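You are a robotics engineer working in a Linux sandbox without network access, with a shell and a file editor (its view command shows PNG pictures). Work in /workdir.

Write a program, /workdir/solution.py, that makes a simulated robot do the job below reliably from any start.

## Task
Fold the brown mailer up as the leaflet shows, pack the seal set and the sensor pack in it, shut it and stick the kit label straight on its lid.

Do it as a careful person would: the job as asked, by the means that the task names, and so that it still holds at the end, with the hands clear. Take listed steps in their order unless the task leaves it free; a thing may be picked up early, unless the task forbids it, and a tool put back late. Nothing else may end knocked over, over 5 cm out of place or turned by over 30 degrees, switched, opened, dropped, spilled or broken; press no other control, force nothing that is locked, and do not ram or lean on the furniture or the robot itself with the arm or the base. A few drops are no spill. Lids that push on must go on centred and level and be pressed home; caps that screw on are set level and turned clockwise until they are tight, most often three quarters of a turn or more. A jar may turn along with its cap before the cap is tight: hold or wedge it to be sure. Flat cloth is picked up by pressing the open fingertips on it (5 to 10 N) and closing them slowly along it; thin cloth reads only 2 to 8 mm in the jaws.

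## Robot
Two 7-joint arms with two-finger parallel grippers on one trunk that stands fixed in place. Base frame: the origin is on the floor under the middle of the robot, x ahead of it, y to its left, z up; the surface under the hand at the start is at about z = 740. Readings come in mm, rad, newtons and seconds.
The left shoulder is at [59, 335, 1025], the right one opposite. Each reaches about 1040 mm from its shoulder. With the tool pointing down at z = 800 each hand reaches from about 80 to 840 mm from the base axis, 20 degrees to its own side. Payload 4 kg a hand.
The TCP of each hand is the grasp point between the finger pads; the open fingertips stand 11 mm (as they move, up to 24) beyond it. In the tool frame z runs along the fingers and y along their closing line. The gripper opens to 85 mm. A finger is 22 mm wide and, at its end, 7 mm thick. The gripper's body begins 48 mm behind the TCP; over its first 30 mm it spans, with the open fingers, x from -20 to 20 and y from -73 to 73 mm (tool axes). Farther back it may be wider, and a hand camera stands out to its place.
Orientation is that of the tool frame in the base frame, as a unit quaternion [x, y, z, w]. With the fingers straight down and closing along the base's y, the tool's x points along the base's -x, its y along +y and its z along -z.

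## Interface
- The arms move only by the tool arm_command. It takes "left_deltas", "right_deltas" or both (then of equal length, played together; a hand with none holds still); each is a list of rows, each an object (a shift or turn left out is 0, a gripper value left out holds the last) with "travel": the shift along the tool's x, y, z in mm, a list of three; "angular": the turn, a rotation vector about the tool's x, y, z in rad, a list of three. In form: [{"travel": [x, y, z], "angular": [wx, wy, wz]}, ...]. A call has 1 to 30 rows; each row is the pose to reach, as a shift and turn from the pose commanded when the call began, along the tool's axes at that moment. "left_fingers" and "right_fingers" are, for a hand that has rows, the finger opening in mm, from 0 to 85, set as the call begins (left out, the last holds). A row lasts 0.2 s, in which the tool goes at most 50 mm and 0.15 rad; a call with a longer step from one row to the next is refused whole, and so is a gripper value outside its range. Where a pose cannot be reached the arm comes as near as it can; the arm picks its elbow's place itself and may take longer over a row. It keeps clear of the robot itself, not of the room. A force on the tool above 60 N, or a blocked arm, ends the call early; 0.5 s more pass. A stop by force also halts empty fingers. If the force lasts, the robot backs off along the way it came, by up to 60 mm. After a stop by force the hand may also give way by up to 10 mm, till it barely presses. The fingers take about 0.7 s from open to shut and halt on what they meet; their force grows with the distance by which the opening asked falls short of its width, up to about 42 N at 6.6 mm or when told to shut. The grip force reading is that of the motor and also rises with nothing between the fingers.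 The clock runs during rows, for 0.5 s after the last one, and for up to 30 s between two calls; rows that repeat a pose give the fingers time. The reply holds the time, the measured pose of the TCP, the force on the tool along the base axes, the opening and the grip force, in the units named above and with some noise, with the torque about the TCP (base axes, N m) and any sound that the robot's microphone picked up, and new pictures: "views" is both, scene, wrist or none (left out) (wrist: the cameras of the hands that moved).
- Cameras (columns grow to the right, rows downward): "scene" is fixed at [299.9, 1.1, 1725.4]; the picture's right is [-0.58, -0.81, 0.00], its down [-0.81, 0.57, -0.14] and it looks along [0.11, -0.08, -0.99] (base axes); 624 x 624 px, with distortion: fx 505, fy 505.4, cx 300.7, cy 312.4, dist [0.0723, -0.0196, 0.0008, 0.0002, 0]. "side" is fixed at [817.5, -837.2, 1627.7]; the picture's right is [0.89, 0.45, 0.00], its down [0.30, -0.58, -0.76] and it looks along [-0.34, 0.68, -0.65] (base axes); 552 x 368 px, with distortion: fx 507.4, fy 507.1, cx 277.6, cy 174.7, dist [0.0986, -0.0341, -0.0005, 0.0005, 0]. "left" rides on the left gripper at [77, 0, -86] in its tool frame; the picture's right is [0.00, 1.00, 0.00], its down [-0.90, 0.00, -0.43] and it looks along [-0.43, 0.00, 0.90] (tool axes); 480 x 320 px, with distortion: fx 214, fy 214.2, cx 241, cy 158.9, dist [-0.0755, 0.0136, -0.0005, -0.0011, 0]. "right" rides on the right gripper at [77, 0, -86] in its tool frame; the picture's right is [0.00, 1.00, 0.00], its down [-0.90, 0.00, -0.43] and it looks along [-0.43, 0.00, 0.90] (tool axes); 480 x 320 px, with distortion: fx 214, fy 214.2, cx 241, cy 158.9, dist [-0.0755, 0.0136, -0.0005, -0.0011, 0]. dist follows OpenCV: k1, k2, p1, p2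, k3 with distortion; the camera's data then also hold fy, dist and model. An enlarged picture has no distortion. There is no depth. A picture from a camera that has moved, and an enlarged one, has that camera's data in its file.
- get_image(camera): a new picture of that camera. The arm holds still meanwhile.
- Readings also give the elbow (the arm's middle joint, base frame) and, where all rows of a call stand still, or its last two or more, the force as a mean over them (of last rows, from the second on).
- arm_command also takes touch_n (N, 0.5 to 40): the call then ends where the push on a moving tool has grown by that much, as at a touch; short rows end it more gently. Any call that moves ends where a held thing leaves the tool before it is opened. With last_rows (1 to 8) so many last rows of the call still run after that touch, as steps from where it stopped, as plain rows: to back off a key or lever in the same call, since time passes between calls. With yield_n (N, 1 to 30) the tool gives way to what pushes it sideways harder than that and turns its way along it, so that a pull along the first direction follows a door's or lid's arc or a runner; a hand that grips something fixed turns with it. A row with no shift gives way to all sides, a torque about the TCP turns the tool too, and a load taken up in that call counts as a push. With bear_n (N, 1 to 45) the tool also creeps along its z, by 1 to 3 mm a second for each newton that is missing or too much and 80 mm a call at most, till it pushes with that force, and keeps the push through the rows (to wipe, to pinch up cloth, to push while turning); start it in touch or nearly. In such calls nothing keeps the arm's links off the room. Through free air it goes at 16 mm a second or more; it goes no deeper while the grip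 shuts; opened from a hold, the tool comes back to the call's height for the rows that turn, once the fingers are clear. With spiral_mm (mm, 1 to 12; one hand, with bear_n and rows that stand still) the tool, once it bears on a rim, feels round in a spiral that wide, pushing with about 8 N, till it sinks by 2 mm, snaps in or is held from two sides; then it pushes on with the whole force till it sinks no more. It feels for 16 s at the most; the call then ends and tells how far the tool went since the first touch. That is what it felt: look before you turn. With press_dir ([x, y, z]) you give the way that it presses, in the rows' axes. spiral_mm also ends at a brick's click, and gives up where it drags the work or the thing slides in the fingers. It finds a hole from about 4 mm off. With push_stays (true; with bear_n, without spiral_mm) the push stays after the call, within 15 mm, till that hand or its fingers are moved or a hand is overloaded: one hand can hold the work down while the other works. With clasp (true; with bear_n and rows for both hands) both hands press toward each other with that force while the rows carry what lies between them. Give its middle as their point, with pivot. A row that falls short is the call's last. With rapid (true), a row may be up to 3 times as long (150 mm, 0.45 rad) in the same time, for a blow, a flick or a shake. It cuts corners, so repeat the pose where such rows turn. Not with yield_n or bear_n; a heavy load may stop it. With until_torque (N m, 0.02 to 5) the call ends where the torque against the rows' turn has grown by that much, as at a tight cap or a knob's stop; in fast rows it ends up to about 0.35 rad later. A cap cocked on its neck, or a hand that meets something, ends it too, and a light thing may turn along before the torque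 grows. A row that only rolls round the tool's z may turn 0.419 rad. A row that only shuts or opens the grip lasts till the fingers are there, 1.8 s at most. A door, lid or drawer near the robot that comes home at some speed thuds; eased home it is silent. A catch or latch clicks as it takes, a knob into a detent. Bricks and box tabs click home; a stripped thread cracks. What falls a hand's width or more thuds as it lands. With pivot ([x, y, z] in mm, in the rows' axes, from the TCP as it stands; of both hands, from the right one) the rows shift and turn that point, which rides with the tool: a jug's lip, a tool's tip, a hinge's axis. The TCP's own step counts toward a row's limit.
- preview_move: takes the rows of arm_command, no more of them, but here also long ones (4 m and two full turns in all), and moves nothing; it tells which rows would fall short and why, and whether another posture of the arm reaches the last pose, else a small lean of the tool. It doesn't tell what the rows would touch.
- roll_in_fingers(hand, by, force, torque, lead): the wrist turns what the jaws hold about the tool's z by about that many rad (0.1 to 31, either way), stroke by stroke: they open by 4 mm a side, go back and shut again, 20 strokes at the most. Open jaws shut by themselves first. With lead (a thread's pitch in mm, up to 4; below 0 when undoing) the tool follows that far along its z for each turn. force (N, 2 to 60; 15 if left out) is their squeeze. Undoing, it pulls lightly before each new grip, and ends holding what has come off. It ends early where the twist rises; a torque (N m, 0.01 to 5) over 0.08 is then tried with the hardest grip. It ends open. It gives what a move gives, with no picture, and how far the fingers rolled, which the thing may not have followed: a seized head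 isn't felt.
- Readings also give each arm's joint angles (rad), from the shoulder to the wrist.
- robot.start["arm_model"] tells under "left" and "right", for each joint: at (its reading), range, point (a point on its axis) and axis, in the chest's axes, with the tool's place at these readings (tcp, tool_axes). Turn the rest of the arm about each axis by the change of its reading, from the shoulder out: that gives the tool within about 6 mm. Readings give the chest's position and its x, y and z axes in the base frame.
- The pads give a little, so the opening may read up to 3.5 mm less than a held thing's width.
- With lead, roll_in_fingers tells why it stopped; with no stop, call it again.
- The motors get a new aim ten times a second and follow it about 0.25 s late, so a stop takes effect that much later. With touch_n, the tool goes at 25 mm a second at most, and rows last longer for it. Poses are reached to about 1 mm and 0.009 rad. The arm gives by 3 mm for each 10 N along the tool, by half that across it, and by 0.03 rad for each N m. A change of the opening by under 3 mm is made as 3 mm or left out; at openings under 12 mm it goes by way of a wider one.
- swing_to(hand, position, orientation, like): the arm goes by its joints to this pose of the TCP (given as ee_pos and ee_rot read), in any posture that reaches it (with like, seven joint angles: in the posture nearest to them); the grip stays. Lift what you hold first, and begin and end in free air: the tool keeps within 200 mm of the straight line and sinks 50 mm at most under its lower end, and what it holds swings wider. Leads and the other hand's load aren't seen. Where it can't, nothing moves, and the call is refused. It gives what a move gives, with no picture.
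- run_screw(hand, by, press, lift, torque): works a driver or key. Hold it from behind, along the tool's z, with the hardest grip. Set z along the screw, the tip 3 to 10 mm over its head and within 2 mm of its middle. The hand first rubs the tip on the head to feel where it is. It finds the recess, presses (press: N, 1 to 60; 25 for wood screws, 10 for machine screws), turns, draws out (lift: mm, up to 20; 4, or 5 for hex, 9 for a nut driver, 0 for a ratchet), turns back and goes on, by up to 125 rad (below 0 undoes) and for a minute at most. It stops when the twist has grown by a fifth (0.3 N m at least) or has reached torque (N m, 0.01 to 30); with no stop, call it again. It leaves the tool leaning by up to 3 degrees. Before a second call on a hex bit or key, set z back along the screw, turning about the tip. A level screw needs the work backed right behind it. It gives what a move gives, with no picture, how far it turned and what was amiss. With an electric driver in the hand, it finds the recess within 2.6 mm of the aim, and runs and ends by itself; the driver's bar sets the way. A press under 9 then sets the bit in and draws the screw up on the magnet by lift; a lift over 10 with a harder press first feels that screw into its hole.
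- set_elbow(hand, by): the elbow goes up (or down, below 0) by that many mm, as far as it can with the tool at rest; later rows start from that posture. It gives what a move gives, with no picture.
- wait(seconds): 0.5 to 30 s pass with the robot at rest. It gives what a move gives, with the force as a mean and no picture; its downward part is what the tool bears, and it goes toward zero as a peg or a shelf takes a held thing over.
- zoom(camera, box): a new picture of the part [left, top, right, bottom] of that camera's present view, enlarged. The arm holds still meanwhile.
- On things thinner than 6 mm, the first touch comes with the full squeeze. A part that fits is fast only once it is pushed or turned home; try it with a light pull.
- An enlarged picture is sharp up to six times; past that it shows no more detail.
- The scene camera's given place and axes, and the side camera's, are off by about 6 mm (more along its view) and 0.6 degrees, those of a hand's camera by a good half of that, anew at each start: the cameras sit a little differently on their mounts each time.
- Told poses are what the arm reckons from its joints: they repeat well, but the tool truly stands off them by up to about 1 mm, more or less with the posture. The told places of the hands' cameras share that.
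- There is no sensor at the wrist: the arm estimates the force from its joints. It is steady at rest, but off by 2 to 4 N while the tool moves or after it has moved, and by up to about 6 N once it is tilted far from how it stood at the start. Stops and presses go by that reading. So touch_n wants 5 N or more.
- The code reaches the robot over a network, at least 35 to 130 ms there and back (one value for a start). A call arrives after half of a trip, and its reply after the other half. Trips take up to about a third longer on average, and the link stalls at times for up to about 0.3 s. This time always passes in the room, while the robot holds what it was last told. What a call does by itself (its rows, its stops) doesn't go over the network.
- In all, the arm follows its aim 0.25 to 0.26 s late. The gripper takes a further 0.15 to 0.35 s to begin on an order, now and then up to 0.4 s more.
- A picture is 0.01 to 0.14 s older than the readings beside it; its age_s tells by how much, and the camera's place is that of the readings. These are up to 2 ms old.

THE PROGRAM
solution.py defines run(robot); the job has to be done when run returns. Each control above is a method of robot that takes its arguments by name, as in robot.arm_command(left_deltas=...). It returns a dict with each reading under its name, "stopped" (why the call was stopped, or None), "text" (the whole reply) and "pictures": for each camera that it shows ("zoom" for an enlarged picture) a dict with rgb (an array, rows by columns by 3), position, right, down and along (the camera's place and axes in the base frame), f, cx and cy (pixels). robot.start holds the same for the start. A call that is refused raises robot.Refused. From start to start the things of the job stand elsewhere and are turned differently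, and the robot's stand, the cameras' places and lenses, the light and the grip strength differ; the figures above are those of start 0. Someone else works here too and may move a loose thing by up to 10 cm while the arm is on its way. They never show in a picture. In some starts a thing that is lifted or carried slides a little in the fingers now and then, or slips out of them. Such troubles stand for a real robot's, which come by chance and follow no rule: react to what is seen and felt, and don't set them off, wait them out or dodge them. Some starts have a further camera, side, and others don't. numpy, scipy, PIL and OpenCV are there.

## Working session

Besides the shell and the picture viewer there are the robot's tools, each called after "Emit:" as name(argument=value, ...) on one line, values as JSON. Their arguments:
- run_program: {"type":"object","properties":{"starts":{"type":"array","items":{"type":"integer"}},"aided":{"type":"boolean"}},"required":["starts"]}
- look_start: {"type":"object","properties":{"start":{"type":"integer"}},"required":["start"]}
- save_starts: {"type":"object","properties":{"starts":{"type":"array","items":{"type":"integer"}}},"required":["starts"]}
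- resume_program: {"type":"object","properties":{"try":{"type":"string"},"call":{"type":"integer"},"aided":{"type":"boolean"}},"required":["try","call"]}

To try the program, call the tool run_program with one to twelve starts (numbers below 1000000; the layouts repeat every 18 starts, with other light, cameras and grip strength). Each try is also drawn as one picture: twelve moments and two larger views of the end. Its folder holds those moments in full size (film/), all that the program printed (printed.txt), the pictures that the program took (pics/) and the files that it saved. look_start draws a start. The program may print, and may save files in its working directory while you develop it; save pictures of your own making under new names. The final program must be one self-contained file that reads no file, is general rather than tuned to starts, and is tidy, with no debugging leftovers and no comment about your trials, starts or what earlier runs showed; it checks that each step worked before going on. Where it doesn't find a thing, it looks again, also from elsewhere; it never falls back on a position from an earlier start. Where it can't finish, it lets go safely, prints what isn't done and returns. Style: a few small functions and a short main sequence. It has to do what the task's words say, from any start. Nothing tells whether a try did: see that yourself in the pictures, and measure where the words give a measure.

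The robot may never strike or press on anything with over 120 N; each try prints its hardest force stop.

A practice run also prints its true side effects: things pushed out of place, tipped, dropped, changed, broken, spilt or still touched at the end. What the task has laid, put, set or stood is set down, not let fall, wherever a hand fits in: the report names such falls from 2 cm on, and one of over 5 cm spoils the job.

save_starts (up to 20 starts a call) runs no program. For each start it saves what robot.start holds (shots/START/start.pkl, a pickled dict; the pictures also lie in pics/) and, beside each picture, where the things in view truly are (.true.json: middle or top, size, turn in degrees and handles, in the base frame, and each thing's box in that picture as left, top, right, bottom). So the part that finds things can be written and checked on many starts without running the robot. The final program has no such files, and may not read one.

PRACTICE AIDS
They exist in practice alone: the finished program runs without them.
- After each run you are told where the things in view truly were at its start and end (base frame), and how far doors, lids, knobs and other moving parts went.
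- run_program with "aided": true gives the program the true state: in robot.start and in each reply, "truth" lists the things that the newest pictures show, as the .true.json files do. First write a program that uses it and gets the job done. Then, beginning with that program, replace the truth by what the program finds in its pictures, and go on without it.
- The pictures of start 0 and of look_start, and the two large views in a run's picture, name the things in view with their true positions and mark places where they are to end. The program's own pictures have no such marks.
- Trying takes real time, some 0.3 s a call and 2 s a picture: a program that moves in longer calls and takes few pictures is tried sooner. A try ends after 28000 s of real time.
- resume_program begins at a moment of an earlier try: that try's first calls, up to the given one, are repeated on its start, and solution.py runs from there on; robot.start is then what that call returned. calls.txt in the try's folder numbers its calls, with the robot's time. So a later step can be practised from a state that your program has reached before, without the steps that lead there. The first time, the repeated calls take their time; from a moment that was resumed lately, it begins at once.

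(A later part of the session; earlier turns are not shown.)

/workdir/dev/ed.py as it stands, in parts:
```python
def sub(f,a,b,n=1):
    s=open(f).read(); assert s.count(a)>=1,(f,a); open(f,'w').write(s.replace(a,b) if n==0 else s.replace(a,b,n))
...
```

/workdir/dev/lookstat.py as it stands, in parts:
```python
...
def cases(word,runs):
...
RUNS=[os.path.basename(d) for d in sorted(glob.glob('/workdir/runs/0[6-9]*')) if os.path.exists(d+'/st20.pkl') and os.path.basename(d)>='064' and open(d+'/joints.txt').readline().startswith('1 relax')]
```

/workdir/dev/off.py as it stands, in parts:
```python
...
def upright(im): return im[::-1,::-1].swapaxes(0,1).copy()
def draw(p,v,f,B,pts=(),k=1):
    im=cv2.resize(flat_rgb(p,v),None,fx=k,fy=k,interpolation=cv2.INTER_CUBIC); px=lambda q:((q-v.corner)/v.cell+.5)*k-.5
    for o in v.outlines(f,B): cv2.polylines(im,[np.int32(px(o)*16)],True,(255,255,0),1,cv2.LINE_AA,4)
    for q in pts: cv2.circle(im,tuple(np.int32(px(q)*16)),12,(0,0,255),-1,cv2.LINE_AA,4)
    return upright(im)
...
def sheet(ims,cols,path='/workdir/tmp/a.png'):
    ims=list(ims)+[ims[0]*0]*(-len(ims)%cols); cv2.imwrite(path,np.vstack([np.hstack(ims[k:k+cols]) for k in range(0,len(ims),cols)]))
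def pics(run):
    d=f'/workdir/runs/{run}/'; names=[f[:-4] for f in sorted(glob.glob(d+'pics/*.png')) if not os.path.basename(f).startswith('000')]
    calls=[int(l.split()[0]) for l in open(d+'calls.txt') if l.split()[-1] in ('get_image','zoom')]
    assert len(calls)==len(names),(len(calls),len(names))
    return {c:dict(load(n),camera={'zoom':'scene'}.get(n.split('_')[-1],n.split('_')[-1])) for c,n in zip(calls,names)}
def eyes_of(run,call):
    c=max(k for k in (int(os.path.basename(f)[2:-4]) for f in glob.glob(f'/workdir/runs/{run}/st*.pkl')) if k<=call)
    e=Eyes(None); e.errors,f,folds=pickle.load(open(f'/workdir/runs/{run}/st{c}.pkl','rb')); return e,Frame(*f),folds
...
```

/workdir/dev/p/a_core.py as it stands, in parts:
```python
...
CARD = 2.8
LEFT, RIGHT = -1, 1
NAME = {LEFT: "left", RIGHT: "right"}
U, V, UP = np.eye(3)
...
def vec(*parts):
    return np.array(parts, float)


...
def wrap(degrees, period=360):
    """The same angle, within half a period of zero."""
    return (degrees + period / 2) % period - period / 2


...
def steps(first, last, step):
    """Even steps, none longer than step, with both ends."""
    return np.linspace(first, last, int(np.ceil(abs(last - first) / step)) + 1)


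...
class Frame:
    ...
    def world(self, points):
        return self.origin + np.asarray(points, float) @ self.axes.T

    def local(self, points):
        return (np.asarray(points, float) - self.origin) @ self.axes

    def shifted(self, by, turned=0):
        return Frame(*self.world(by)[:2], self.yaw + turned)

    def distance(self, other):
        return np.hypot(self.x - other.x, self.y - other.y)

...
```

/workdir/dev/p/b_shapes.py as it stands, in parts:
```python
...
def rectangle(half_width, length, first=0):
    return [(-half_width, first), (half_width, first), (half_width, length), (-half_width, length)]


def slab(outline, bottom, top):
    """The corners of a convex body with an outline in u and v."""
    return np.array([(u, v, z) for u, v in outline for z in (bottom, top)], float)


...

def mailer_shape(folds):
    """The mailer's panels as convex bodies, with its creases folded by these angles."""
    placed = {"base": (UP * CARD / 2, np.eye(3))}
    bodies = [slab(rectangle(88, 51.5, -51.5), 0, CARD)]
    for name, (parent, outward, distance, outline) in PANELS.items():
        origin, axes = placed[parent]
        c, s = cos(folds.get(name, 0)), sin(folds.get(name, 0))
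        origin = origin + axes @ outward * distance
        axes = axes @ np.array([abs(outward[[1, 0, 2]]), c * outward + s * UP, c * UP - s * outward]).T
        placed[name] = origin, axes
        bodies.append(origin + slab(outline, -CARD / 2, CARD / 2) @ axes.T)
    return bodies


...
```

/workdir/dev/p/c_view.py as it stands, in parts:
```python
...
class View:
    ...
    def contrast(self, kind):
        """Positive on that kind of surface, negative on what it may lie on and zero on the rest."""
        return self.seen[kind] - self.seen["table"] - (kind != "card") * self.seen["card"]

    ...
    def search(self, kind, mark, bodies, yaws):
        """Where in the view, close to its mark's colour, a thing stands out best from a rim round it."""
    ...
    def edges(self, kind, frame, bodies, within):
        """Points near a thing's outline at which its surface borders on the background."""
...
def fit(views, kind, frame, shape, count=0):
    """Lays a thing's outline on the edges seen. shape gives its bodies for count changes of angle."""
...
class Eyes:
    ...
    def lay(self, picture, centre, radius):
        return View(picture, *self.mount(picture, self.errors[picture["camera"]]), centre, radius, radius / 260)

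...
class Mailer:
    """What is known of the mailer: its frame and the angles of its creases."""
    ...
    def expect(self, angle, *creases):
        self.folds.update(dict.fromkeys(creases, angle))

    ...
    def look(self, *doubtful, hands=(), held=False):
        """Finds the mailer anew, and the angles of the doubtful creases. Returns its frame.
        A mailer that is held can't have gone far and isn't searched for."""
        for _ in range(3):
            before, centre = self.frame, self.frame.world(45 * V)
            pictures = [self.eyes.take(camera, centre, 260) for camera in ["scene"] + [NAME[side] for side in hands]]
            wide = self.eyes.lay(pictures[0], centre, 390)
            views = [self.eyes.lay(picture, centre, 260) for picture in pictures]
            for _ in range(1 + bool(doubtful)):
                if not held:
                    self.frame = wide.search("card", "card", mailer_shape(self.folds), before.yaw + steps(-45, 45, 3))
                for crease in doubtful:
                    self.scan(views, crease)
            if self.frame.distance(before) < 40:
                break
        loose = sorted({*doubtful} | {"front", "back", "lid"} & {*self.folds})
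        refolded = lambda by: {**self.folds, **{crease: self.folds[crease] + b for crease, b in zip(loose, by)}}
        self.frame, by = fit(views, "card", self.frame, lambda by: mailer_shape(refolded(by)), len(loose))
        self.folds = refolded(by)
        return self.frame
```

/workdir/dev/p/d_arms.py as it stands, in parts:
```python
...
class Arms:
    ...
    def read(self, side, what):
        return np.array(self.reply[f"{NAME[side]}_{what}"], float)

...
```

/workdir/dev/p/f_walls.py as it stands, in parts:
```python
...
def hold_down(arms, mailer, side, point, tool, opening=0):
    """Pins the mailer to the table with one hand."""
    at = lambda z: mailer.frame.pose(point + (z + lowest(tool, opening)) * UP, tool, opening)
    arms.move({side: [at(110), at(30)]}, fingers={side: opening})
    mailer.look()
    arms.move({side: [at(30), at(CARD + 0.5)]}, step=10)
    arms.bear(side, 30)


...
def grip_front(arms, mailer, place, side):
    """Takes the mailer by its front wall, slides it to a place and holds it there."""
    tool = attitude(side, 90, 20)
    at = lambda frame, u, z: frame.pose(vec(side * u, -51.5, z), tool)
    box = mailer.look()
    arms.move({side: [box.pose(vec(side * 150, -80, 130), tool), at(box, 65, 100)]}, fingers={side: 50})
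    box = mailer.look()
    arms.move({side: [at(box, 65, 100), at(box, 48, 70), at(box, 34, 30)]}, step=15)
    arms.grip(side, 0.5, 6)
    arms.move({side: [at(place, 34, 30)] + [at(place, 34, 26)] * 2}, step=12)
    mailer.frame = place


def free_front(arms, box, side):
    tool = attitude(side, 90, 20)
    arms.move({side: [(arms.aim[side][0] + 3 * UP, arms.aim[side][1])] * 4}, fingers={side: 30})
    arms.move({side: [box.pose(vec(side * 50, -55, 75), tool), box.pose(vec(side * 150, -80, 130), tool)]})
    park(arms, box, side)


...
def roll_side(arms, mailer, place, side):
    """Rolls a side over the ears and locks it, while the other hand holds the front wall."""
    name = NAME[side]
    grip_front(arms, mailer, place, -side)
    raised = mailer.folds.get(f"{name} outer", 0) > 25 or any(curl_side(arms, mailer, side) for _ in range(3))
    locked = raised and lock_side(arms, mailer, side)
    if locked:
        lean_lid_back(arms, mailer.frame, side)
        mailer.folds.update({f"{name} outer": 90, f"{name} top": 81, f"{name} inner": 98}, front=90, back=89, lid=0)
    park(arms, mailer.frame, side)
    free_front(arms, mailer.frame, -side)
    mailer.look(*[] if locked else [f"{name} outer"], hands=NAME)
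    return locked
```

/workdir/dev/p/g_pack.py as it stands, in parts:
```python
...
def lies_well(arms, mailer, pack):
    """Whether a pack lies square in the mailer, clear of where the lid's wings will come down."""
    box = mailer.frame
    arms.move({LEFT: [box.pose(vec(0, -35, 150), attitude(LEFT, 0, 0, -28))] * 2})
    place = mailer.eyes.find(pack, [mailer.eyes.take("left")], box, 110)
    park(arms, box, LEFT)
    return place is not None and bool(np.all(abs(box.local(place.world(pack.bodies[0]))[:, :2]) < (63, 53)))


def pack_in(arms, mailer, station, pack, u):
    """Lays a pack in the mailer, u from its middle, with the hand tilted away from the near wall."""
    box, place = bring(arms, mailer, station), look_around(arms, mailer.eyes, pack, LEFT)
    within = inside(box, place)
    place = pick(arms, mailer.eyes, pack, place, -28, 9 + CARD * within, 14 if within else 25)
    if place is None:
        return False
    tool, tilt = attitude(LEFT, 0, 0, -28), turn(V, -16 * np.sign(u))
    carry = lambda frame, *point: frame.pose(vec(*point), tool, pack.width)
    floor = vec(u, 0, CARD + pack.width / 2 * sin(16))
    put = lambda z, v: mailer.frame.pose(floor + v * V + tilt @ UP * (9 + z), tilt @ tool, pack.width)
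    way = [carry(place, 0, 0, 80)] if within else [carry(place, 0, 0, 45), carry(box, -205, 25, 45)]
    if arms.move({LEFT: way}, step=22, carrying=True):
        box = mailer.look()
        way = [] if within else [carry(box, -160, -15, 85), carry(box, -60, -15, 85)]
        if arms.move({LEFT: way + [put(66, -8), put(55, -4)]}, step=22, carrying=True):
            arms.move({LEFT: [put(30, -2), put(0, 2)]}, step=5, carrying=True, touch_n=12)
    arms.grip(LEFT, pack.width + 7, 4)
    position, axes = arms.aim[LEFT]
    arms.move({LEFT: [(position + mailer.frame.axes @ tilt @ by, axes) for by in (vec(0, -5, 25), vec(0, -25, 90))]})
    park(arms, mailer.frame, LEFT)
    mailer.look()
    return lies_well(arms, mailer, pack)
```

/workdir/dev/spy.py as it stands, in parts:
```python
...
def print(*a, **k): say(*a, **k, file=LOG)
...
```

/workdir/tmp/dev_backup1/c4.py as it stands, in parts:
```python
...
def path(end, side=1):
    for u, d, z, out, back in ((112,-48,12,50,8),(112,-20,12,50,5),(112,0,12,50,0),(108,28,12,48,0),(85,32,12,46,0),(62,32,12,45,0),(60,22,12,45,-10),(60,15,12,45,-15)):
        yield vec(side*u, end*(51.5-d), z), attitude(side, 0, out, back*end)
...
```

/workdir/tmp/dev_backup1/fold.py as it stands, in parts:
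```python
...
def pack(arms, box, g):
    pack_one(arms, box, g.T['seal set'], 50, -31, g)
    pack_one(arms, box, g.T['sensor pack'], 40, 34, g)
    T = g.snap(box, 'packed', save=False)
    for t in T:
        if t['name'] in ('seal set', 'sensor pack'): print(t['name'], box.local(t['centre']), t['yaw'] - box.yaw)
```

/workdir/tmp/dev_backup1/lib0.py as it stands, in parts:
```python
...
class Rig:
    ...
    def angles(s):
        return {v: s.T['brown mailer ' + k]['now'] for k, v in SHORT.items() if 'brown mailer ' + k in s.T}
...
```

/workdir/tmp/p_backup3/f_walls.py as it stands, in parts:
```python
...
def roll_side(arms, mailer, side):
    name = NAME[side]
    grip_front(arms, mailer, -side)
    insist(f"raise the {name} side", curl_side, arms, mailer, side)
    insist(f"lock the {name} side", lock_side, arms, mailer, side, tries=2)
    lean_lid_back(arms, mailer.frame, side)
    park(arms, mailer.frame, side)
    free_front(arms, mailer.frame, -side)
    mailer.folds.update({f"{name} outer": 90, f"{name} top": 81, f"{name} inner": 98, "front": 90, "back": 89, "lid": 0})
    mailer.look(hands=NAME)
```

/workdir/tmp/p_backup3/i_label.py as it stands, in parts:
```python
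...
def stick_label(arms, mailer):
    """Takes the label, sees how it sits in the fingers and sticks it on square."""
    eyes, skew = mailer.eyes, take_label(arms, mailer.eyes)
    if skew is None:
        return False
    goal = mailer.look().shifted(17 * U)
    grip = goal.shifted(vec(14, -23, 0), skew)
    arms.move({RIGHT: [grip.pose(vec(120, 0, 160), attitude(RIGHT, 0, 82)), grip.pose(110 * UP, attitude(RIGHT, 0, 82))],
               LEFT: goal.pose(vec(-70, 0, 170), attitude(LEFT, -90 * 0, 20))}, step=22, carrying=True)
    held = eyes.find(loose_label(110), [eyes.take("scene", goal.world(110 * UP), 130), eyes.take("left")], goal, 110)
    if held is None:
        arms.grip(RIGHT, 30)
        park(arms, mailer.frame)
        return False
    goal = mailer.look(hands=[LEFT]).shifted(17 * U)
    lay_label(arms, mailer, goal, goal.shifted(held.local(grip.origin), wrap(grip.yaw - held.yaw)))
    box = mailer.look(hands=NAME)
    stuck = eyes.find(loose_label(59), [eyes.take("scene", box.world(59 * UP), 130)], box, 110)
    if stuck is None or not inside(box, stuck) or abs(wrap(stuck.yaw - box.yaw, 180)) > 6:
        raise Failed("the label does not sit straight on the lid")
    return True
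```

```bash
cd /workdir; cat runs/076_start37/log.txt | cut -c1-230 | tail -50; ls runs/076_start37 | head -80; cat dev/off.py dev/lookstat.py
```

```text
 #20 make_room:715 kit  (367,-289,-99) err[-0.5 -0.5 -0.8]
room (362,100,-90) room (380,100,-90) room (350,100,-90) room (405,100,-90) room (440,100,-90) room (455,0,-90) room (435,100,-90) room (540,398,-90)    RETRY #32 set the seal set aside
room (638,398,-90)    RETRY #47 set the sensor pack aside
 #88 t159 fold_front:788 (384,100,271) err[ 0.3 -0.1 -0.2] front~81 | lfe=-36 rfe=-36
 #109 t200 lift_back:798 (344,101,271) err[0.2 0.9 0.3] back~2 | F=81 lid=6 rfe=-36
 #117 t217 lift_back:798 (342,100,272) err[ 0.2  0.2 -0. ] back~29 | F=81 B=22 lid=11 rfe=-36
 #131 t256 fold_back:824 (339,100,272) err[-0.3 -0.   0.3] back~83 | lfe=-36 rfe=-36 lbe=-32 rbe=-32
 #160 t314 fold_ears:853 (412,100,270) err[ 0.8 -0.7 -0.2] front~72 back~74 lid~1 right front ear~64 right back ear~86 | lfe=-34 rfe=74 lbe=-31 rbe=90
 #181 t354 fold_ears:853 (412,101,270) err[ 0.5 -0.6 -0.2] front~65 back~70 lid~1 left front ear~72 left back ear~85 | lfe=77 rfe=74 lbe=86 rbe=90
 #202 t391 square_walls:869 (412,101,270) err[ 0.3 -0.6 -0.4] front~82 back~77 | lfe=77 rfe=74 lbe=86 rbe=90
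 #226 t437 curl_side:934 (442,100,-90) err[-0.   0.2 -0.3] right outer~41 | F=90 B=81 lfe=77 rfe=87 lbe=86 rbe=90
   !#240 press_tab:950 heard: click
 #277 t534 curl_side:934 (456,1,-90) err[ 0.1 -0.7  0. ] left outer~42 | F=90 B=89 lfe=85 rfe=89 lbe=86 rbe=89 rO=90 rT=81 rI=98
   !#301 press_tab:950 heard: click
 #315 t597 bring:897 (447,1,-90) err[-0.3 -9.5 -0.1] | rfe=89 rbe=89 lO=90 lT=82 lI=98 rO=90 rT=80 rI=99
 #325 t613 pack_in:1027 (448,1,-90) err[ 0.2 -9.3 -0.1] | F=89 B=89 lfe=89 lbe=89 lO=90 lT=82 lI=98
 #332 t632 pack_in:1035 (447,1,-90) err[-0.3 -8.5 -0.2] | lfe=89 rbe=89 lO=90 lT=82 lI=98 rO=90 rT=80 rI=99
 #337 t643 bring:897 (448,1,-90) err[-0.3 -7.1 -0.1] | lfe=89 rbe=89 lO=90 lT=82 lI=98 rO=90 rT=80 rI=99
   RETRY #347 pack the sensor pack
 #348 t658 bring:897 (447,1,-90) err[-0.3 -7.9 -0.2] | B=89 rfe=89 rbe=89 rO=90 rT=80 rI=99
 #358 t674 pack_in:1027 (447,1,-90) err[ 0.1 -8.  -0.2] | F=89 B=89 lfe=89 lbe=89 lO=90 lT=82 lI=98
 #365 t692 pack_in:1035 (450,0,-90) err[-0.4 -7.1 -0.1] | rfe=89 rbe=89 lO=90 lT=82 lI=98 rO=90 rT=80 rI=99
 #367 lies_well:1009 sens (450,-33,-96) err[ 2.5  0.5 -3.8]
 #372 t706 grip_lid:1093 (451,0,-90) err[-0.1 -5.5  0. ] lid~-2 | lfe=89 lbe=89 lO=90 lT=82 lI=98 rT=80
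 #396 t762 fold_lid:1122 (423,91,-89) err[-0.2 -0.7 -0. ] tuck~60 | tuck=56 rfe=89 rbe=90 lO=90 lT=82 rO=90 rT=80 rI=99 lW=104 rW=103
 #416 t799 shut_lid:1153 (420,91,-88) err[ 0.3 -0.3  0. ] lid~82 | lfe=89 lbe=90 lO=90 lT=82 lI=98 rO=90 rT=80 rI=99 lW=103 rW=103
 #424 see_on_lid:1191 kit  None err
 #426 see_label:1163 kit  (368,-289,-99) err[ 0.  -0.8 -0.6]
 #440 see_on_lid:1191 kit  (422,76,-90) err[-0.3  0.8 -1.3]
 #443 see_on_lid:1191 kit  (420,73,-89) err[ 0.1  0.1 -1.3]
 #458 see_on_lid:1191 kit  (415,69,-89) err[-1.  -0.1  0.1]
 #477 see_on_lid:1191 kit  (375,66,-90) err[-0.4 -0.1 -0. ]
calls.txt
film
film.png
joints.txt
log.txt
pics
printed.txt
solution.py
st109.pkl
st117.pkl
st131.pkl
st132.pkl
st134.pkl
st140.pkl
st142.pkl
st145.pkl
st149.pkl
st160.pkl
st161.pkl
st163.pkl
st166.pkl
st170.pkl
st181.pkl
st182.pkl
st184.pkl
st187.pkl
st191.pkl
st20.pkl
st202.pkl
st203.pkl
st205.pkl
st209.pkl
st226.pkl
st253.pkl
st254.pkl
st256.pkl
st260.pkl
st277.pkl
st314.pkl
st315.pkl
st325.pkl
st332.pkl
st337.pkl
st348.pkl
st358.pkl
st365.pkl
st372.pkl
st396.pkl
st397.pkl
st416.pkl
st422.pkl
st433.pkl
st436.pkl
st456.pkl
st475.pkl
st51.pkl
st53.pkl
st59.pkl
st61.pkl
st67.pkl
st68.pkl
st70.pkl
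st78.pkl
st88.pkl
st89.pkl
st91.pkl
st97.pkl
st99.pkl
taken.png
"""Offline helpers: exec this."""
import pickle,json,glob,time,sys,os
exec(''.join(open(f).read() for f in sorted(glob.glob('/workdir/dev/p/*.py'))))
np.set_printoptions(precision=1,suppress=True,linewidth=200)
def mk(p,centre,radius,cell): return View(p,np.array(p['position']),np.array([p['right'],p['down'],p['along']]).T,centre,radius,cell)
def load(path):
    p=json.load(open(path+'.json')); p['rgb']=cv2.imread(path+'.png')[...,::-1].copy(); return p
def flat_rgb(p,v):
    n=len(v.seen['table']); t=np.arange(n)*v.cell; G=np.dstack([*np.meshgrid(v.corner[0]+t,v.corner[1]+t),np.full((n,n),v.level)])
    r=((G-v.eye)@v.axes); x,y=r[...,0]/r[...,2],r[...,1]/r[...,2]; k=p.get('dist',[0]*5); r2=x*x+y*y; b=1+r2*(k[0]+r2*k[1])
    return cv2.remap(p['rgb'][...,::-1].copy(),(p['cx']+p['f']*x*b).astype('f4'),(p['cy']+p.get('fy',p['f'])*y*b).astype('f4'),1)
def upright(im): return im[::-1,::-1].swapaxes(0,1).copy()
def draw(p,v,f,B,pts=(),k=1):
    im=cv2.resize(flat_rgb(p,v),None,fx=k,fy=k,interpolation=cv2.INTER_CUBIC); px=lambda q:((q-v.corner)/v.cell+.5)*k-.5
    for o in v.outlines(f,B): cv2.polylines(im,[np.int32(px(o)*16)],True,(255,255,0),1,cv2.LINE_AA,4)
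    for q in pts: cv2.circle(im,tuple(np.int32(px(q)*16)),12,(0,0,255),-1,cv2.LINE_AA,4)
    return upright(im)
def shot(i):
    S=pickle.load(open(f'/workdir/shots/{i}/start.pkl','rb')); T={t['name']:t for f in glob.glob(f'/workdir/shots/{i}/pics/*.true.json') for t in json.load(open(f))['things']}
    return S,T
def sheet(ims,cols,path='/workdir/tmp/a.png'):
    ims=list(ims)+[ims[0]*0]*(-len(ims)%cols); cv2.imwrite(path,np.vstack([np.hstack(ims[k:k+cols]) for k in range(0,len(ims),cols)]))
def pics(run):
    d=f'/workdir/runs/{run}/'; names=[f[:-4] for f in sorted(glob.glob(d+'pics/*.png')) if not os.path.basename(f).startswith('000')]
    calls=[int(l.split()[0]) for l in open(d+'calls.txt') if l.split()[-1] in ('get_image','zoom')]
    assert len(calls)==len(names),(len(calls),len(names))
    return {c:dict(load(n),camera={'zoom':'scene'}.get(n.split('_')[-1],n.split('_')[-1])) for c,n in zip(calls,names)}
def eyes_of(run,call):
    c=max(k for k in (int(os.path.basename(f)[2:-4]) for f in glob.glob(f'/workdir/runs/{run}/st*.pkl')) if k<=call)
    e=Eyes(None); e.errors,f,folds=pickle.load(open(f'/workdir/runs/{run}/st{c}.pkl','rb')); return e,Frame(*f),folds
def show(run,calls,cols=3,size=(480,320)):
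    P=pics(run); sheet([cv2.putText(cv2.resize(P[c]['rgb'][...,::-1].copy(),size),str(c),(4,16),0,.6,(0,255,255),2) for c in calls],cols)
"""Replays the looks with doubtful creases from the logs."""
exec(open('/workdir/dev/off.py').read())
SHORT={'front':'F','back':'B','lid':'lid','tuck':'tuck','left front ear':'lfe','right front ear':'rfe','left back ear':'lbe','right back ear':'rbe','left outer':'lO','right outer':'rO','left wing':'lW','right wing':'rW'}
def cases(word,runs):
    for r in runs:
        L=[l for l in open(f'/workdir/runs/{r}/log.txt') if word in l and '~' in l]
        if not L: continue
        P=pics(r); S=sorted(int(os.path.basename(f)[2:-4]) for f in glob.glob(f'/workdir/runs/{r}/st*.pkl'))
        for l in L:
            c=int(re.search(r'#(\d+)',l)[1]); D=[d.strip() for d in re.findall(r'([a-z ]+)~',l.split(']')[-1].split('|')[0])]
            T={k:float(v) for k,v in re.findall(r'(\w+)=(-?\d+)',l)}
            e,f,folds=eyes_of(r,max(k for k in S if k<c)); ps={}
            k=c
            while k in P: ps.setdefault(P[k]['camera'],P[k]); k-=1
            e.take=lambda cam,*a,ps=ps: ps[cam]
            m=Mailer(e,f); m.folds=folds
            yield r,c,m,D,T,[s for s in NAME if NAME[s] in ps]
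RUNS=[os.path.basename(d) for d in sorted(glob.glob('/workdir/runs/0[6-9]*')) if os.path.exists(d+'/st20.pkl') and os.path.basename(d)>='064' and open(d+'/joints.txt').readline().startswith('1 relax')]
```

```bash
cd /workdir; ls runs/076_start37/pics | tail -120 | grep png | tr '\n' ' '; sed -n '330,420p' runs/076_start37/calls.txt | cut -c1-140
```

```text
293_zoom.png 298_zoom.png 315_zoom.png 316_left.png 353_zoom.png 354_left.png 355_right.png 356_zoom.png 358_scene.png 359_left.png 361_left.png 366_zoom.png 374_zoom.png 376_left.png 379_zoom.png 381_scene.png 382_left.png 384_left.png 390_zoom.png 392_scene.png 393_left.png 395_left.png 400_zoom.png 407_zoom.png 409_left.png 414_zoom.png 415_right.png 438_zoom.png 439_left.png 440_right.png 441_zoom.png 459_zoom.png 460_left.png 461_right.png 465_zoom.png 466_left.png 467_right.png 468_zoom.png 469_left.png 471_right.png 479_zoom.png 481_zoom.png 482_left.png 485_zoom.png 486_left.png 488_zoom.png 489_left.png 501_zoom.png 502_left.png 503_right.png 504_zoom.png 505_left.png 518_zoom.png 519_left.png 520_right.png 521_zoom.png 522_left.png 523_right.png 524_zoom.png 525_left.png 330 626.8 s arm_command
331 632.5 s swing_to
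332 632.6 s zoom
333 635.9 s arm_command
334 636.0 s get_image
335 639.3 s arm_command
336 642.6 s swing_to
337 642.8 s zoom
338 644.8 s arm_command
339 645.0 s get_image
340 645.1 s get_image
341 647.9 s arm_command
342 648.0 s get_image
343 650.2 s arm_command
344 651.9 s arm_command
345 654.3 s arm_command
346 656.5 s arm_command
347 658.1 s arm_command
348 658.3 s zoom
349 660.7 s arm_command
350 660.8 s get_image
351 660.9 s get_image
352 664.1 s arm_command
353 664.2 s get_image
354 666.3 s arm_command
355 668.0 s arm_command
356 670.4 s arm_command
357 674.4 s arm_command
358 674.5 s zoom
359 679.1 s arm_command
360 682.3 s arm_command
361 684.5 s arm_command
362 685.8 s arm_command
363 689.0 s arm_command
364 691.6 s swing_to
365 691.8 s zoom
366 695.6 s arm_command
367 695.7 s get_image
368 699.0 s arm_command
369 702.2 s swing_to
370 706.2 s arm_command
371 706.3 s zoom
372 706.5 s get_image
373 709.7 s arm_command
374 711.5 s arm_command
375 714.9 s arm_command
376 718.2 s arm_command
377 720.1 s arm_command
378 723.7 s arm_command
379 725.5 s arm_command
380 727.7 s arm_command
381 730.1 s arm_command
382 733.9 s arm_command
383 735.7 s arm_command
384 737.3 s arm_command
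385 738.8 s arm_command
386 743.5 s arm_command
387 747.8 s arm_command
388 749.6 s arm_command
389 751.2 s arm_command
390 752.8 s arm_command
391 755.4 s arm_command
392 759.0 s swing_to
393 761.5 s swing_to
394 761.6 s zoom
395 761.8 s get_image
396 761.9 s get_image
397 763.1 s zoom
398 766.8 s arm_command
399 770.6 s arm_command
400 773.0 s arm_command
401 774.5 s arm_command
402 776.0 s arm_command
403 779.1 s arm_command
404 780.5 s arm_command
405 781.7 s arm_command
406 783.5 s arm_command
407 784.7 s arm_command
408 785.8 s arm_command
409 786.8 s arm_command
410 788.6 s arm_command
411 791.6 s arm_command
412 797.1 s swing_to
413 798.9 s swing_to
414 799.0 s zoom
415 799.2 s get_image
416 799.3 s get_image
417 801.2 s arm_command
418 802.2 s swing_to
419 803.0 s swing_to
420 803.1 s zoom
```

```bash
cd /workdir; cat > tmp/d1.py <<'E'
exec(open('/workdir/dev/off.py').read())
r='076_start37'; P=pics(r)
ims=[]
for prev,c in ((314,315),(325,332),(358,365)):
    e,f,folds=eyes_of(r,prev); print(prev,f.x,f.y,f.yaw,{k:round(v) for k,v in folds.items() if k in('front','back','lid')})
    e,f2,folds2=eyes_of(r,c); print(c,f2.x,f2.y,f2.yaw,{k:round(v) for k,v in folds2.items() if k in('front','back','lid')})
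    v=e.lay(P[c],f.world(45*V),160)
    ims.append(draw(P[c],v,f2,mailer_shape(folds2),v.edges('card',f2,mailer_shape(folds2),10)))
    print(P[c]['position'])
sheet(ims,3)
E
python3 tmp/d1.py
```

```text
314 456.99407061374615 0.8724123715562846 -90.05517012474517 {'front': 89, 'back': 90, 'lid': -3}
315 447.4667066154481 0.9896166813661871 -90.09611872910286 {'front': 94, 'back': 81, 'lid': 6}
[524.8, 29.8, 1813.9]
325 448.01827242653275 0.7466277167676878 -90.01406061368581 {'front': 96, 'back': 81, 'lid': 6}
332 446.52197799421464 0.930366652693901 -90.20301507394191 {'front': 97, 'back': 82, 'lid': 5}
[524.8, 29.8, 1813.9]
358 447.2669518468242 0.8682012685076639 -90.08975696837898 {'front': 105, 'back': 82, 'lid': 5}
365 449.8855360699584 0.020596852770668805 -90.07532139741741 {'front': 106, 'back': 84, 'lid': 3}
[524.8, 29.8, 1813.9]
```

View /workdir/tmp/a.png

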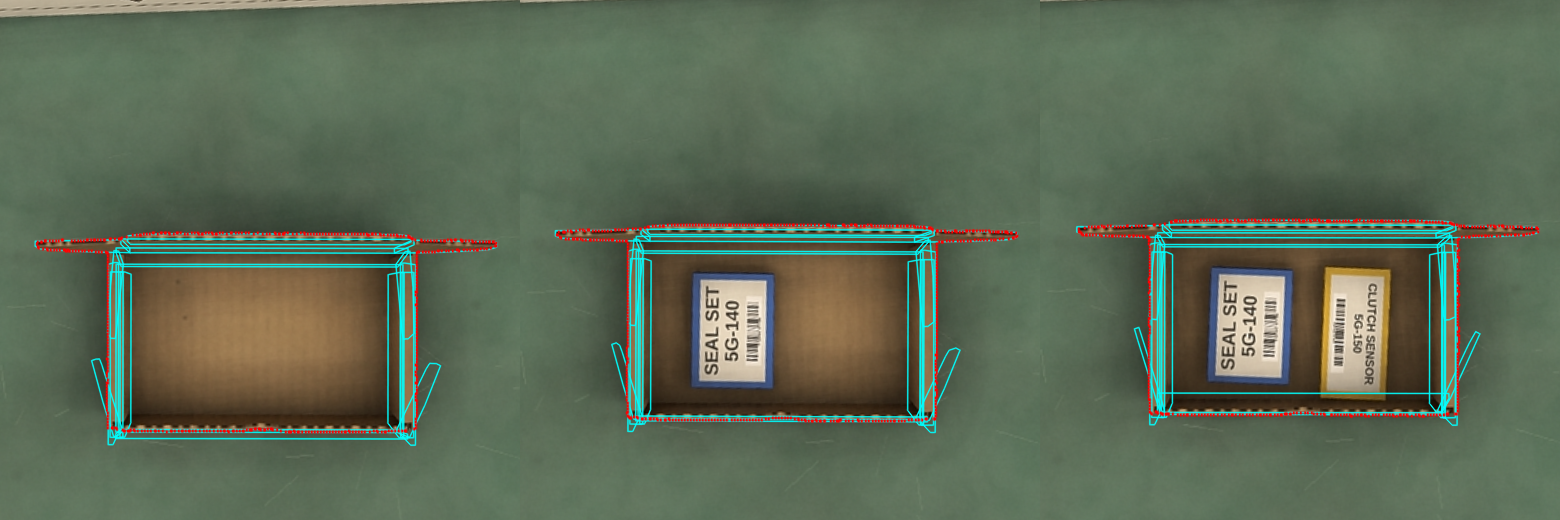

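```bash
cd /workdir; ls runs/076_start37/pics | sed -n '100,110p'; ls runs | tail -40 | tr '\n' ' '
```

```text
167_zoom.png
169_zoom.json
169_zoom.png
172_zoom.json
172_zoom.png
177_zoom.json
177_zoom.png
187_zoom.json
187_zoom.png
188_left.json
188_left.png
062_start3 063_start3 064_start18 064_start19 064_start20 064_start35 065_start35 066_start22 066_start23 066_start24 066_start25 066_start35 067_start24 068_start35 069_start35 070_start19 070_start21 070_start26 070_start27 070_start28 070_start35 071_start27 072_start21 072_start26 072_start27 072_start28 072_start29 073_start30 073_start31 073_start32 073_start33 073_start34 074_start31 075_start31 076_start36 076_start37 076_start38 076_start42 076_start49 076_start53 
```

```bash
cd /workdir/dev; cat ed.py; python3 - <<'E'
exec(open('ed.py').read())
E
cat > ../tmp/d2.py <<'E'
exec(open('/workdir/dev/lookstat.py').read())
import sys
EARS=[f'{s} {e} ear' for s in NAME.values() for e in ('front','back')]
for r in RUNS:
    if r<'072': continue
    log=open(f'/workdir/runs/{r}/log.txt').read(); P=pics(r)
    S=sorted(int(os.path.basename(f)[2:-4]) for f in glob.glob(f'/workdir/runs/{r}/st*.pkl'))
    out=[]; m=None
    for c in S:
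        e,f,folds=eyes_of(r,c)
        if folds.get('left inner',0)<90 or 'tuck' in folds: continue
        mm=re.search(rf' #{c} t\d+ .*err\[([^\]]*)\]',log); err=vec(*map(float,mm[1].split())) if mm else None
        t=f.shifted(-err*(1,1,0),-err[2]) if mm else f
        ps={}; k=c
        while k in P and P[k]['camera'] not in ps:
            ps[P[k]['camera']]=P[k]; k-=1
            if 'scene' in ps: break
        e.take=lambda cam,*a,ps=ps: ps[cam]
        if m is None:
            m=Mailer(e,f); m.folds=dict(folds,front=90,back=89); m.expect(89,*EARS)
        m.eyes=e
        g=m.look(hands=[s for s in NAME if NAME[s] in ps])
        out.append(f"{t.local(g.origin)[1]:.1f}/{'-' if err is None else err[1]}({m.folds['lid']:.0f})")
    print(r,*out)
E
python3 - <<'E'
s=open('/workdir/dev/p/c_view.py').read()
old='''        loose = sorted({*doubtful} | {"front", "back", "lid"} & {*self.folds})
'''
new='''        locked = "right inner" in self.folds and self.folds["right inner"] > 90
        loose = sorted({*doubtful} | ({"lid"} if locked else {"front", "back", "lid"}) & {*self.folds})
'''
assert old in s
open('/workdir/dev/p/c_view.py','w').write(s.replace(old,new))
E
time python3 ../tmp/d2.py
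```

```text
def sub(f,a,b,n=1):
    s=open(f).read(); assert s.count(a)>=1,(f,a); open(f,'w').write(s.replace(a,b) if n==0 else s.replace(a,b,n))
def cut(f,a,b,new):
    s=open(f).read(); i=s.index(a); j=s.index(b,i) if b else len(s); open(f,'w').write(s[:i]+new+s[j:])
072_start21 -0.8/-(-2) -0.3/-(-1) -0.2/-(-1) -0.1/-(-1) -0.2/-(-1) -0.1/-(-1) -0.1/-(-1) -0.2/-(-1) -0.2/-(-1) -0.2/0.2(-2)
072_start26 -0.6/-(-2) 0.2/-(-2) -0.6/-(-2) -0.7/-(-2) -0.1/-(-2) -0.3/-(-2) -0.4/-(-2) 0.7/0.8(-2)
072_start27 -0.3/-(-2) -0.1/-(-2) -0.1/-(-2) -0.1/-(-2) -0.1/-(-2) -0.4/-(-2) -0.2/-(-2) -0.3/-(-2) -0.3/-(-2) -0.2/-0.0(-2)
072_start28 -0.6/-(-2) -0.1/-(-2) -0.2/-(-2) -0.1/-(-2) -0.2/-(-2) -0.2/-(-2) 0.1/-(-2) -0.2/-(-2) -1.2/-0.7(-2)
072_start29 -0.4/-(-1) -0.4/-(-1) -0.4/-(-1) -0.2/-(-1) -0.2/-(-1) -0.2/-(-1) -0.1/-(-1) 0.3/0.7(-1)
073_start30 -0.1/-(-2) -0.3/-(-2) -0.4/-(-2) -0.4/-(-2) -0.5/-(-2) -0.1/-(-2) -0.2/-(-2) -0.5/-0.4(-2)
073_start31 -0.5/-(-2) -0.0/-(-1) -0.1/-(-2) -0.2/-(-1) -0.2/-(-1) -0.2/-(-1) -0.2/-(-1) 0.1/0.7(-2)
073_start32 -0.6/-(-2) 0.0/-(-2) -0.1/-(-2) -0.2/-(-2) -0.3/-(-2) -0.3/-(-2) -0.3/-(-2) -1.5/-0.6(-2)
073_start33 -0.3/-(-2) -0.1/-(-2) -0.6/-(-2) 0.1/-(-2) -0.7/-(-2) -0.1/-(-2) -0.2/-(-2) -0.4/-0.4(-2)
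076_start36 -0.3/-(-2) -0.1/-(-2) -0.0/-(-2) -0.0/-(-2) -0.0/-(-2) 0.0/-(-2) 0.0/-(-2) -0.5/-0.9(-2)
076_start37 -0.8/-(-2) -9.2/-9.5(-5) -9.7/-9.3(-5) -9.9/-8.5(-5) -9.4/-7.1(-5) -9.4/-7.9(-5) -9.5/-8.0(-5) -8.8/-7.1(-5) -0.9/-5.5(-2)
076_start38 -0.5/-(-2) -0.2/-(-1) -0.2/-(-1) -0.2/-(-1) -0.2/-(-1) -0.2/-(-1) -0.3/-(-1) -1.0/-0.6(-2)
076_start42 -0.5/-(-2) -0.2/-(-2) 1.7/-(-2) -0.3/-(-2) -0.2/-(-2) -0.2/-(-2) -0.2/-(-2) 0.6/0.9(-2)
076_start49 -0.2/-(-2) -0.1/-(-2) -0.1/-(-2) -0.1/-(-2) -0.2/-(-2) -0.0/-(-2) -0.1/-(-2) -0.7/-0.5(-2)
076_start53 -0.1/-(-2) -0.2/-(-2) -0.4/-(-2) -0.4/-(-2) -0.5/-(-2) -0.5/-(-2) -0.5/-(-2) -1.1/-0.6(-2)
real	0m57.870s
user	0m56.723s
sys	0m1.545s
```

```bash
cd /workdir; cat > tmp/d1.py <<'E'
exec(open('/workdir/dev/off.py').read())
EARS=[f'{s} {e} ear' for s in NAME.values() for e in ('front','back')]
r='076_start37'; P=pics(r)
ims=[]
e,f,folds=eyes_of(r,314); print(e.errors)
folds=dict(folds,front=90,back=89,lid=-2,**dict.fromkeys(EARS,89))
c=315
v=e.lay(P[c],f.world(45*V),260); B=mailer_shape(folds)
wide=e.lay(P[c],f.world(45*V),390)
g=wide.search('card','card',B,f.yaw+steps(-45,45,3)); print(f.local(g.origin),g.yaw)
h,by=fit([v],'card',g,lambda by: mailer_shape(dict(folds,lid=-2+by[0])),1); print(f.local(h.origin),by)
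h2,by2=fit([v],'card',f,lambda by: mailer_shape(dict(folds,lid=-2+by[0])),1); print(f.local(h2.origin),by2)
crop=lambda im: im[400:1100,400:1160]
ims=[crop(draw(P[c],v,f,B,k=3)),crop(draw(P[c],v,g,B,v.edges('card',g,B,10),k=3))]
sheet(ims,2)
cv2.imwrite('/workdir/tmp/b.png',upright(np.uint8(127+127*v.contrast('card'))))
E
python3 tmp/d1.py
```

```text
{'scene': array([ 0.5, -6.8,  1.4,  0. ,  0. , -0. ]), 'left': array([ 1.5,  0.7,  3. ,  0. ,  0. , -0. ]), 'right': array([ 0.6,  2.9,  6.7, -0. ,  0. , -0. ])}
[ 0. -6.  0.] -90.05517012474517
[-0.1 -9.4  0. ] [-3.3]
[-0.1 -1.2  0. ] [-0.1]
```

View /workdir/tmp/a.png

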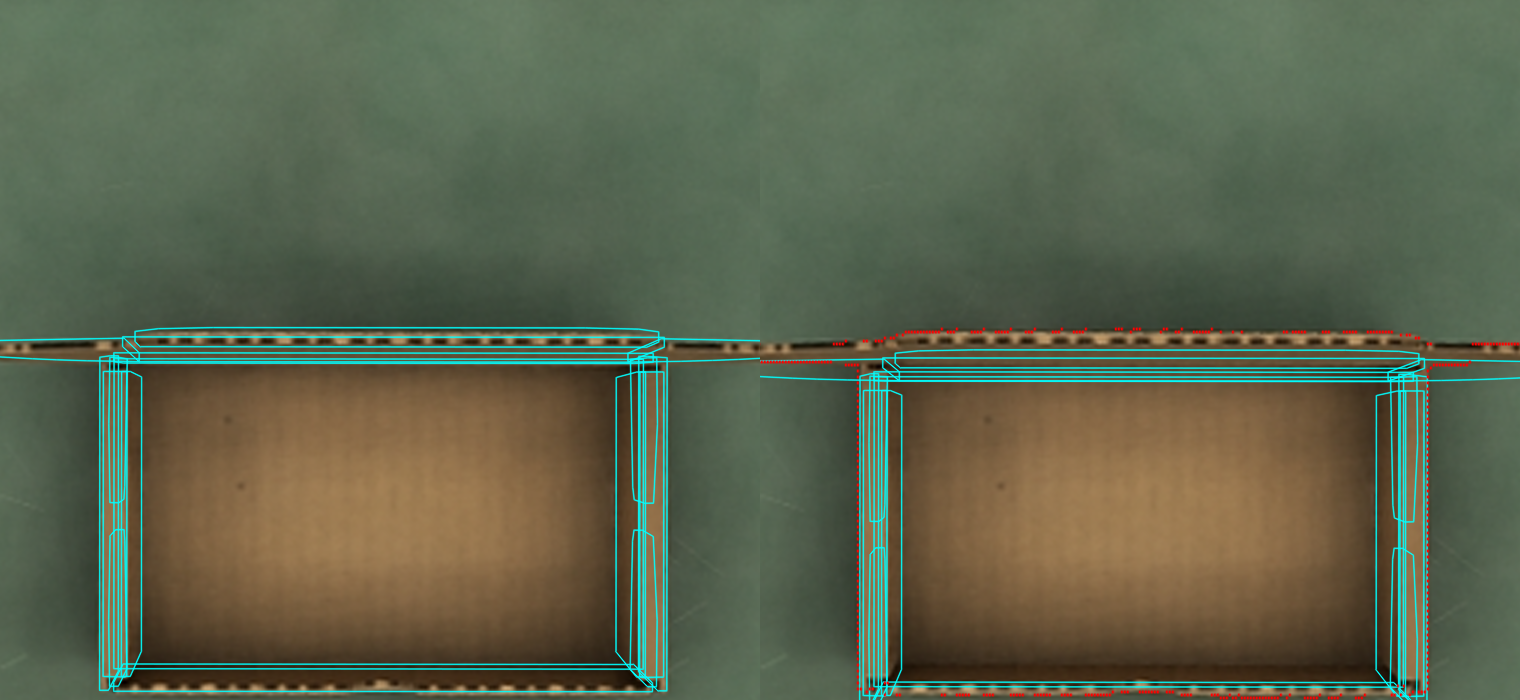

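View /workdir/tmp/b.png

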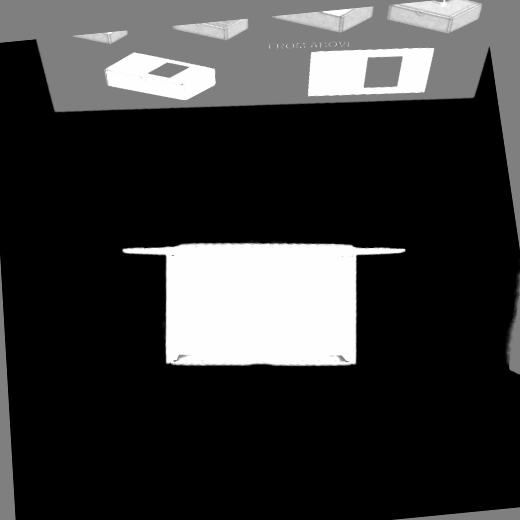

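```bash
cd /workdir/dev; python3 - <<'E'
exec(open('ed.py').read())
sub('p/c_view.py','''            wide = self.eyes.lay(pictures[0], centre, 390)
''','''            wide = self.eyes.lay(pictures[0], before.origin, 390)
''')
E
time python3 ../tmp/d2.py | cut -c1-150
```

```text
072_start21 -0.5/-(-2) -0.3/-(-1) -0.2/-(-1) -0.1/-(-1) -0.2/-(-1) -0.1/-(-1) -0.1/-(-1) -0.2/-(-1) -0.2/-(-1) -0.2/0.2(-2)
072_start26 -0.4/-(-2) -0.0/-(-2) -0.7/-(-2) -0.7/-(-2) -0.1/-(-2) -0.3/-(-2) -0.4/-(-2) 0.7/0.8(-2)
072_start27 -0.3/-(-2) -0.1/-(-2) -0.0/-(-2) -0.1/-(-2) -0.1/-(-2) -0.4/-(-2) -0.2/-(-2) -0.3/-(-2) -0.3/-(-2) -0.2/-0.0(-2)
072_start28 -0.5/-(-2) -0.1/-(-2) -0.2/-(-2) -0.1/-(-2) -0.2/-(-2) -0.2/-(-2) 0.1/-(-2) -0.2/-(-2) -1.2/-0.7(-2)
072_start29 -0.4/-(-1) -0.4/-(-1) -0.1/-(-1) -0.3/-(-1) -0.1/-(-1) -0.3/-(-1) -0.1/-(-1) 0.4/0.7(-1)
073_start30 -0.0/-(-2) -0.3/-(-2) -0.4/-(-2) -0.4/-(-2) -0.5/-(-2) -0.1/-(-2) -0.2/-(-2) -0.5/-0.4(-2)
073_start31 -0.5/-(-2) -0.0/-(-1) -0.1/-(-2) -0.2/-(-1) -0.2/-(-1) -0.2/-(-1) -0.2/-(-1) 0.1/0.7(-2)
073_start32 -0.3/-(-2) -0.0/-(-2) -0.1/-(-2) -0.2/-(-2) -0.3/-(-2) -0.3/-(-2) -0.3/-(-2) -1.5/-0.6(-2)
073_start33 -0.2/-(-2) 0.1/-(-2) -0.3/-(-2) 0.2/-(-2) -0.2/-(-2) -0.0/-(-2) -0.2/-(-2) -0.4/-0.4(-2)
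076_start36 -0.3/-(-2) -0.0/-(-2) -0.0/-(-2) 0.0/-(-2) -0.0/-(-2) 0.0/-(-2) 0.0/-(-2) -0.3/-0.9(-2)
076_start37 -0.7/-(-2) -1.0/-9.5(-2) -1.6/-9.3(-2) -1.2/-8.5(-2) -1.4/-7.1(-2) -1.3/-7.9(-2) -1.6/-8.0(-2) -1.0/-7.1(-2) -0.8/-5.5(-2)
076_start38 -0.5/-(-2) -0.2/-(-1) -0.2/-(-1) -0.2/-(-1) -0.2/-(-1) -0.2/-(-1) -0.3/-(-1) -1.0/-0.6(-2)
076_start42 -0.5/-(-2) -0.2/-(-2) 1.7/-(-2) -0.3/-(-2) -0.2/-(-2) -0.2/-(-2) -0.2/-(-2) 0.4/0.9(-2)
076_start49 -0.2/-(-2) -0.1/-(-2) -0.0/-(-2) -0.1/-(-2) -0.2/-(-2) -0.0/-(-2) -0.1/-(-2) -1.0/-0.5(-2)
076_start53 -0.1/-(-2) -0.2/-(-2) -0.4/-(-2) -0.4/-(-2) -0.5/-(-2) -0.5/-(-2) -0.5/-(-2) -1.1/-0.6(-2)
real	0m56.761s
user	0m55.819s
sys	0m1.592s
```

```bash
cd /workdir/dev; python3 - <<'E'
exec(open('ed.py').read())
sub('p/c_view.py','''        locked = "right inner" in self.folds and self.folds["right inner"] > 90
        loose = sorted({*doubtful} | ({"lid"} if locked else {"front", "back", "lid"}) & {*self.folds})
''','''        springy = {"lid"} if any(locked_sides(self.folds)) else {"front", "back", "lid"}
        loose = sorted({*doubtful} | springy & {*self.folds})
''')
sub('p/b_shapes.py','''def mailer_shape(folds):
    """The mailer's panels as convex bodies, with its creases folded by these angles."""
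    placed = {"base": (UP * CARD / 2, np.eye(3))}
    bodies = [slab(rectangle(88, 51.5, -51.5), 0, CARD)]
''','''def locked_sides(folds):
    return [folds.get(f"{name} inner", 0) > 90 for name in NAME.values()]


def mailer_shape(folds):
    """The mailer's panels as convex bodies, with its creases folded by these angles."""
    placed = {"base": (UP * CARD / 2, np.eye(3))}
    bodies = [slab(rectangle(88, 51.5, -51.5), 0, 56 if all(locked_sides(folds)) else CARD)]
''')
sub('p/f_walls.py','''        mailer.folds.update({f"{name} outer": 90, f"{name} top": 81, f"{name} inner": 98}, front=90, back=89, lid=0)
''','''        mailer.folds.update({f"{name} outer": 90, f"{name} top": 81, f"{name} inner": 98}, lid=0)
        mailer.expect(89, "front", "back", f"{name} front ear", f"{name} back ear")
''')
sub('p/f_walls.py','''    box = mailer.look()
    if box.distance(place) > 25 or abs(wrap(box.yaw - place.yaw)) > 8:
        side = RIGHT if box.y + place.y > 0 else LEFT
        grip_front(arms, mailer, place, side)
        free_front(arms, place, side)
        mailer.look()
''','''    box = mailer.look(hands=NAME)
    if box.distance(place) > 25 or abs(wrap(box.yaw - place.yaw)) > 8:
        side = RIGHT if box.y + place.y > 0 else LEFT
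        grip_front(arms, mailer, place, side)
        free_front(arms, place, side)
        mailer.look(hands=NAME)
''')
sub('p/g_pack.py','''    """Whether a pack lies square in the mailer, clear of where the lid's wings will come down."""''',
'''    """Whether a pack lies square in the mailer, clear of where the lid's wings and tuck will come down."""''')
sub('p/g_pack.py','''    return place is not None and bool(np.all(abs(box.local(place.world(pack.bodies[0]))[:, :2]) < (63, 53)))
''','''    if place is None:
        return False
    u, v, _ = box.local(place.world(pack.bodies[0])).T
    return abs(u).max() < 63 and -44 < v.min() and v.max() < 54
''')
sub('p/g_pack.py','''        box = mailer.look()
        way =''','''        box = mailer.look(hands=[RIGHT])
        way =''')
sub('p/g_pack.py','put(0, 2)','put(0, 3)')
sub('p/g_pack.py','''    mailer.look()
    return lies_well''','''    mailer.look(hands=NAME)
    return lies_well''')
E
cat > ../tmp/d3.py <<'E'
exec(open('/workdir/dev/lookstat.py').read())
EARS=[f'{s} {e} ear' for s in NAME.values() for e in ('front','back')]
out=[]
for r,c,m,D,T,H in cases('shut_lid',RUNS):
    m.expect(89,'front','back',*EARS); m.expect(90,'lid','tuck'); old=eyes_of(r,c)[2]['lid']
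    m.look('lid',hands=H); print(r,round(old,1),round(m.folds['lid'],1),T.get('lid'))
E
time python3 ../tmp/d3.py
```

```text
064_start18 90.0 90.0 None
064_start19 90.0 90.0 None
064_start20 90.0 90.0 None
066_start22 90.0 90.0 None
066_start23 90.0 90.0 None
066_start24 90.0 90.0 None
066_start25 90.0 90.0 None
070_start19 90.0 90.0 None
070_start27 90.0 90.0 None
070_start35 90.0 90.0 None
072_start21 90.0 90.0 None
072_start26 90.0 90.0 None
072_start27 90.0 90.0 None
072_start28 90.0 90.0 None
072_start29 85.7 90.0 None
073_start30 90.0 90.0 None
073_start31 86.4 90.0 None
073_start32 90.0 90.0 None
073_start33 90.0 90.0 None
076_start36 90.0 90.0 None
076_start37 81.6 82.3 None
076_start38 90.0 90.0 None
076_start42 90.0 90.0 None
076_start49 90.0 90.0 None
076_start53 90.0 90.0 None
real	0m48.841s
user	0m47.891s
sys	0m1.064s
```

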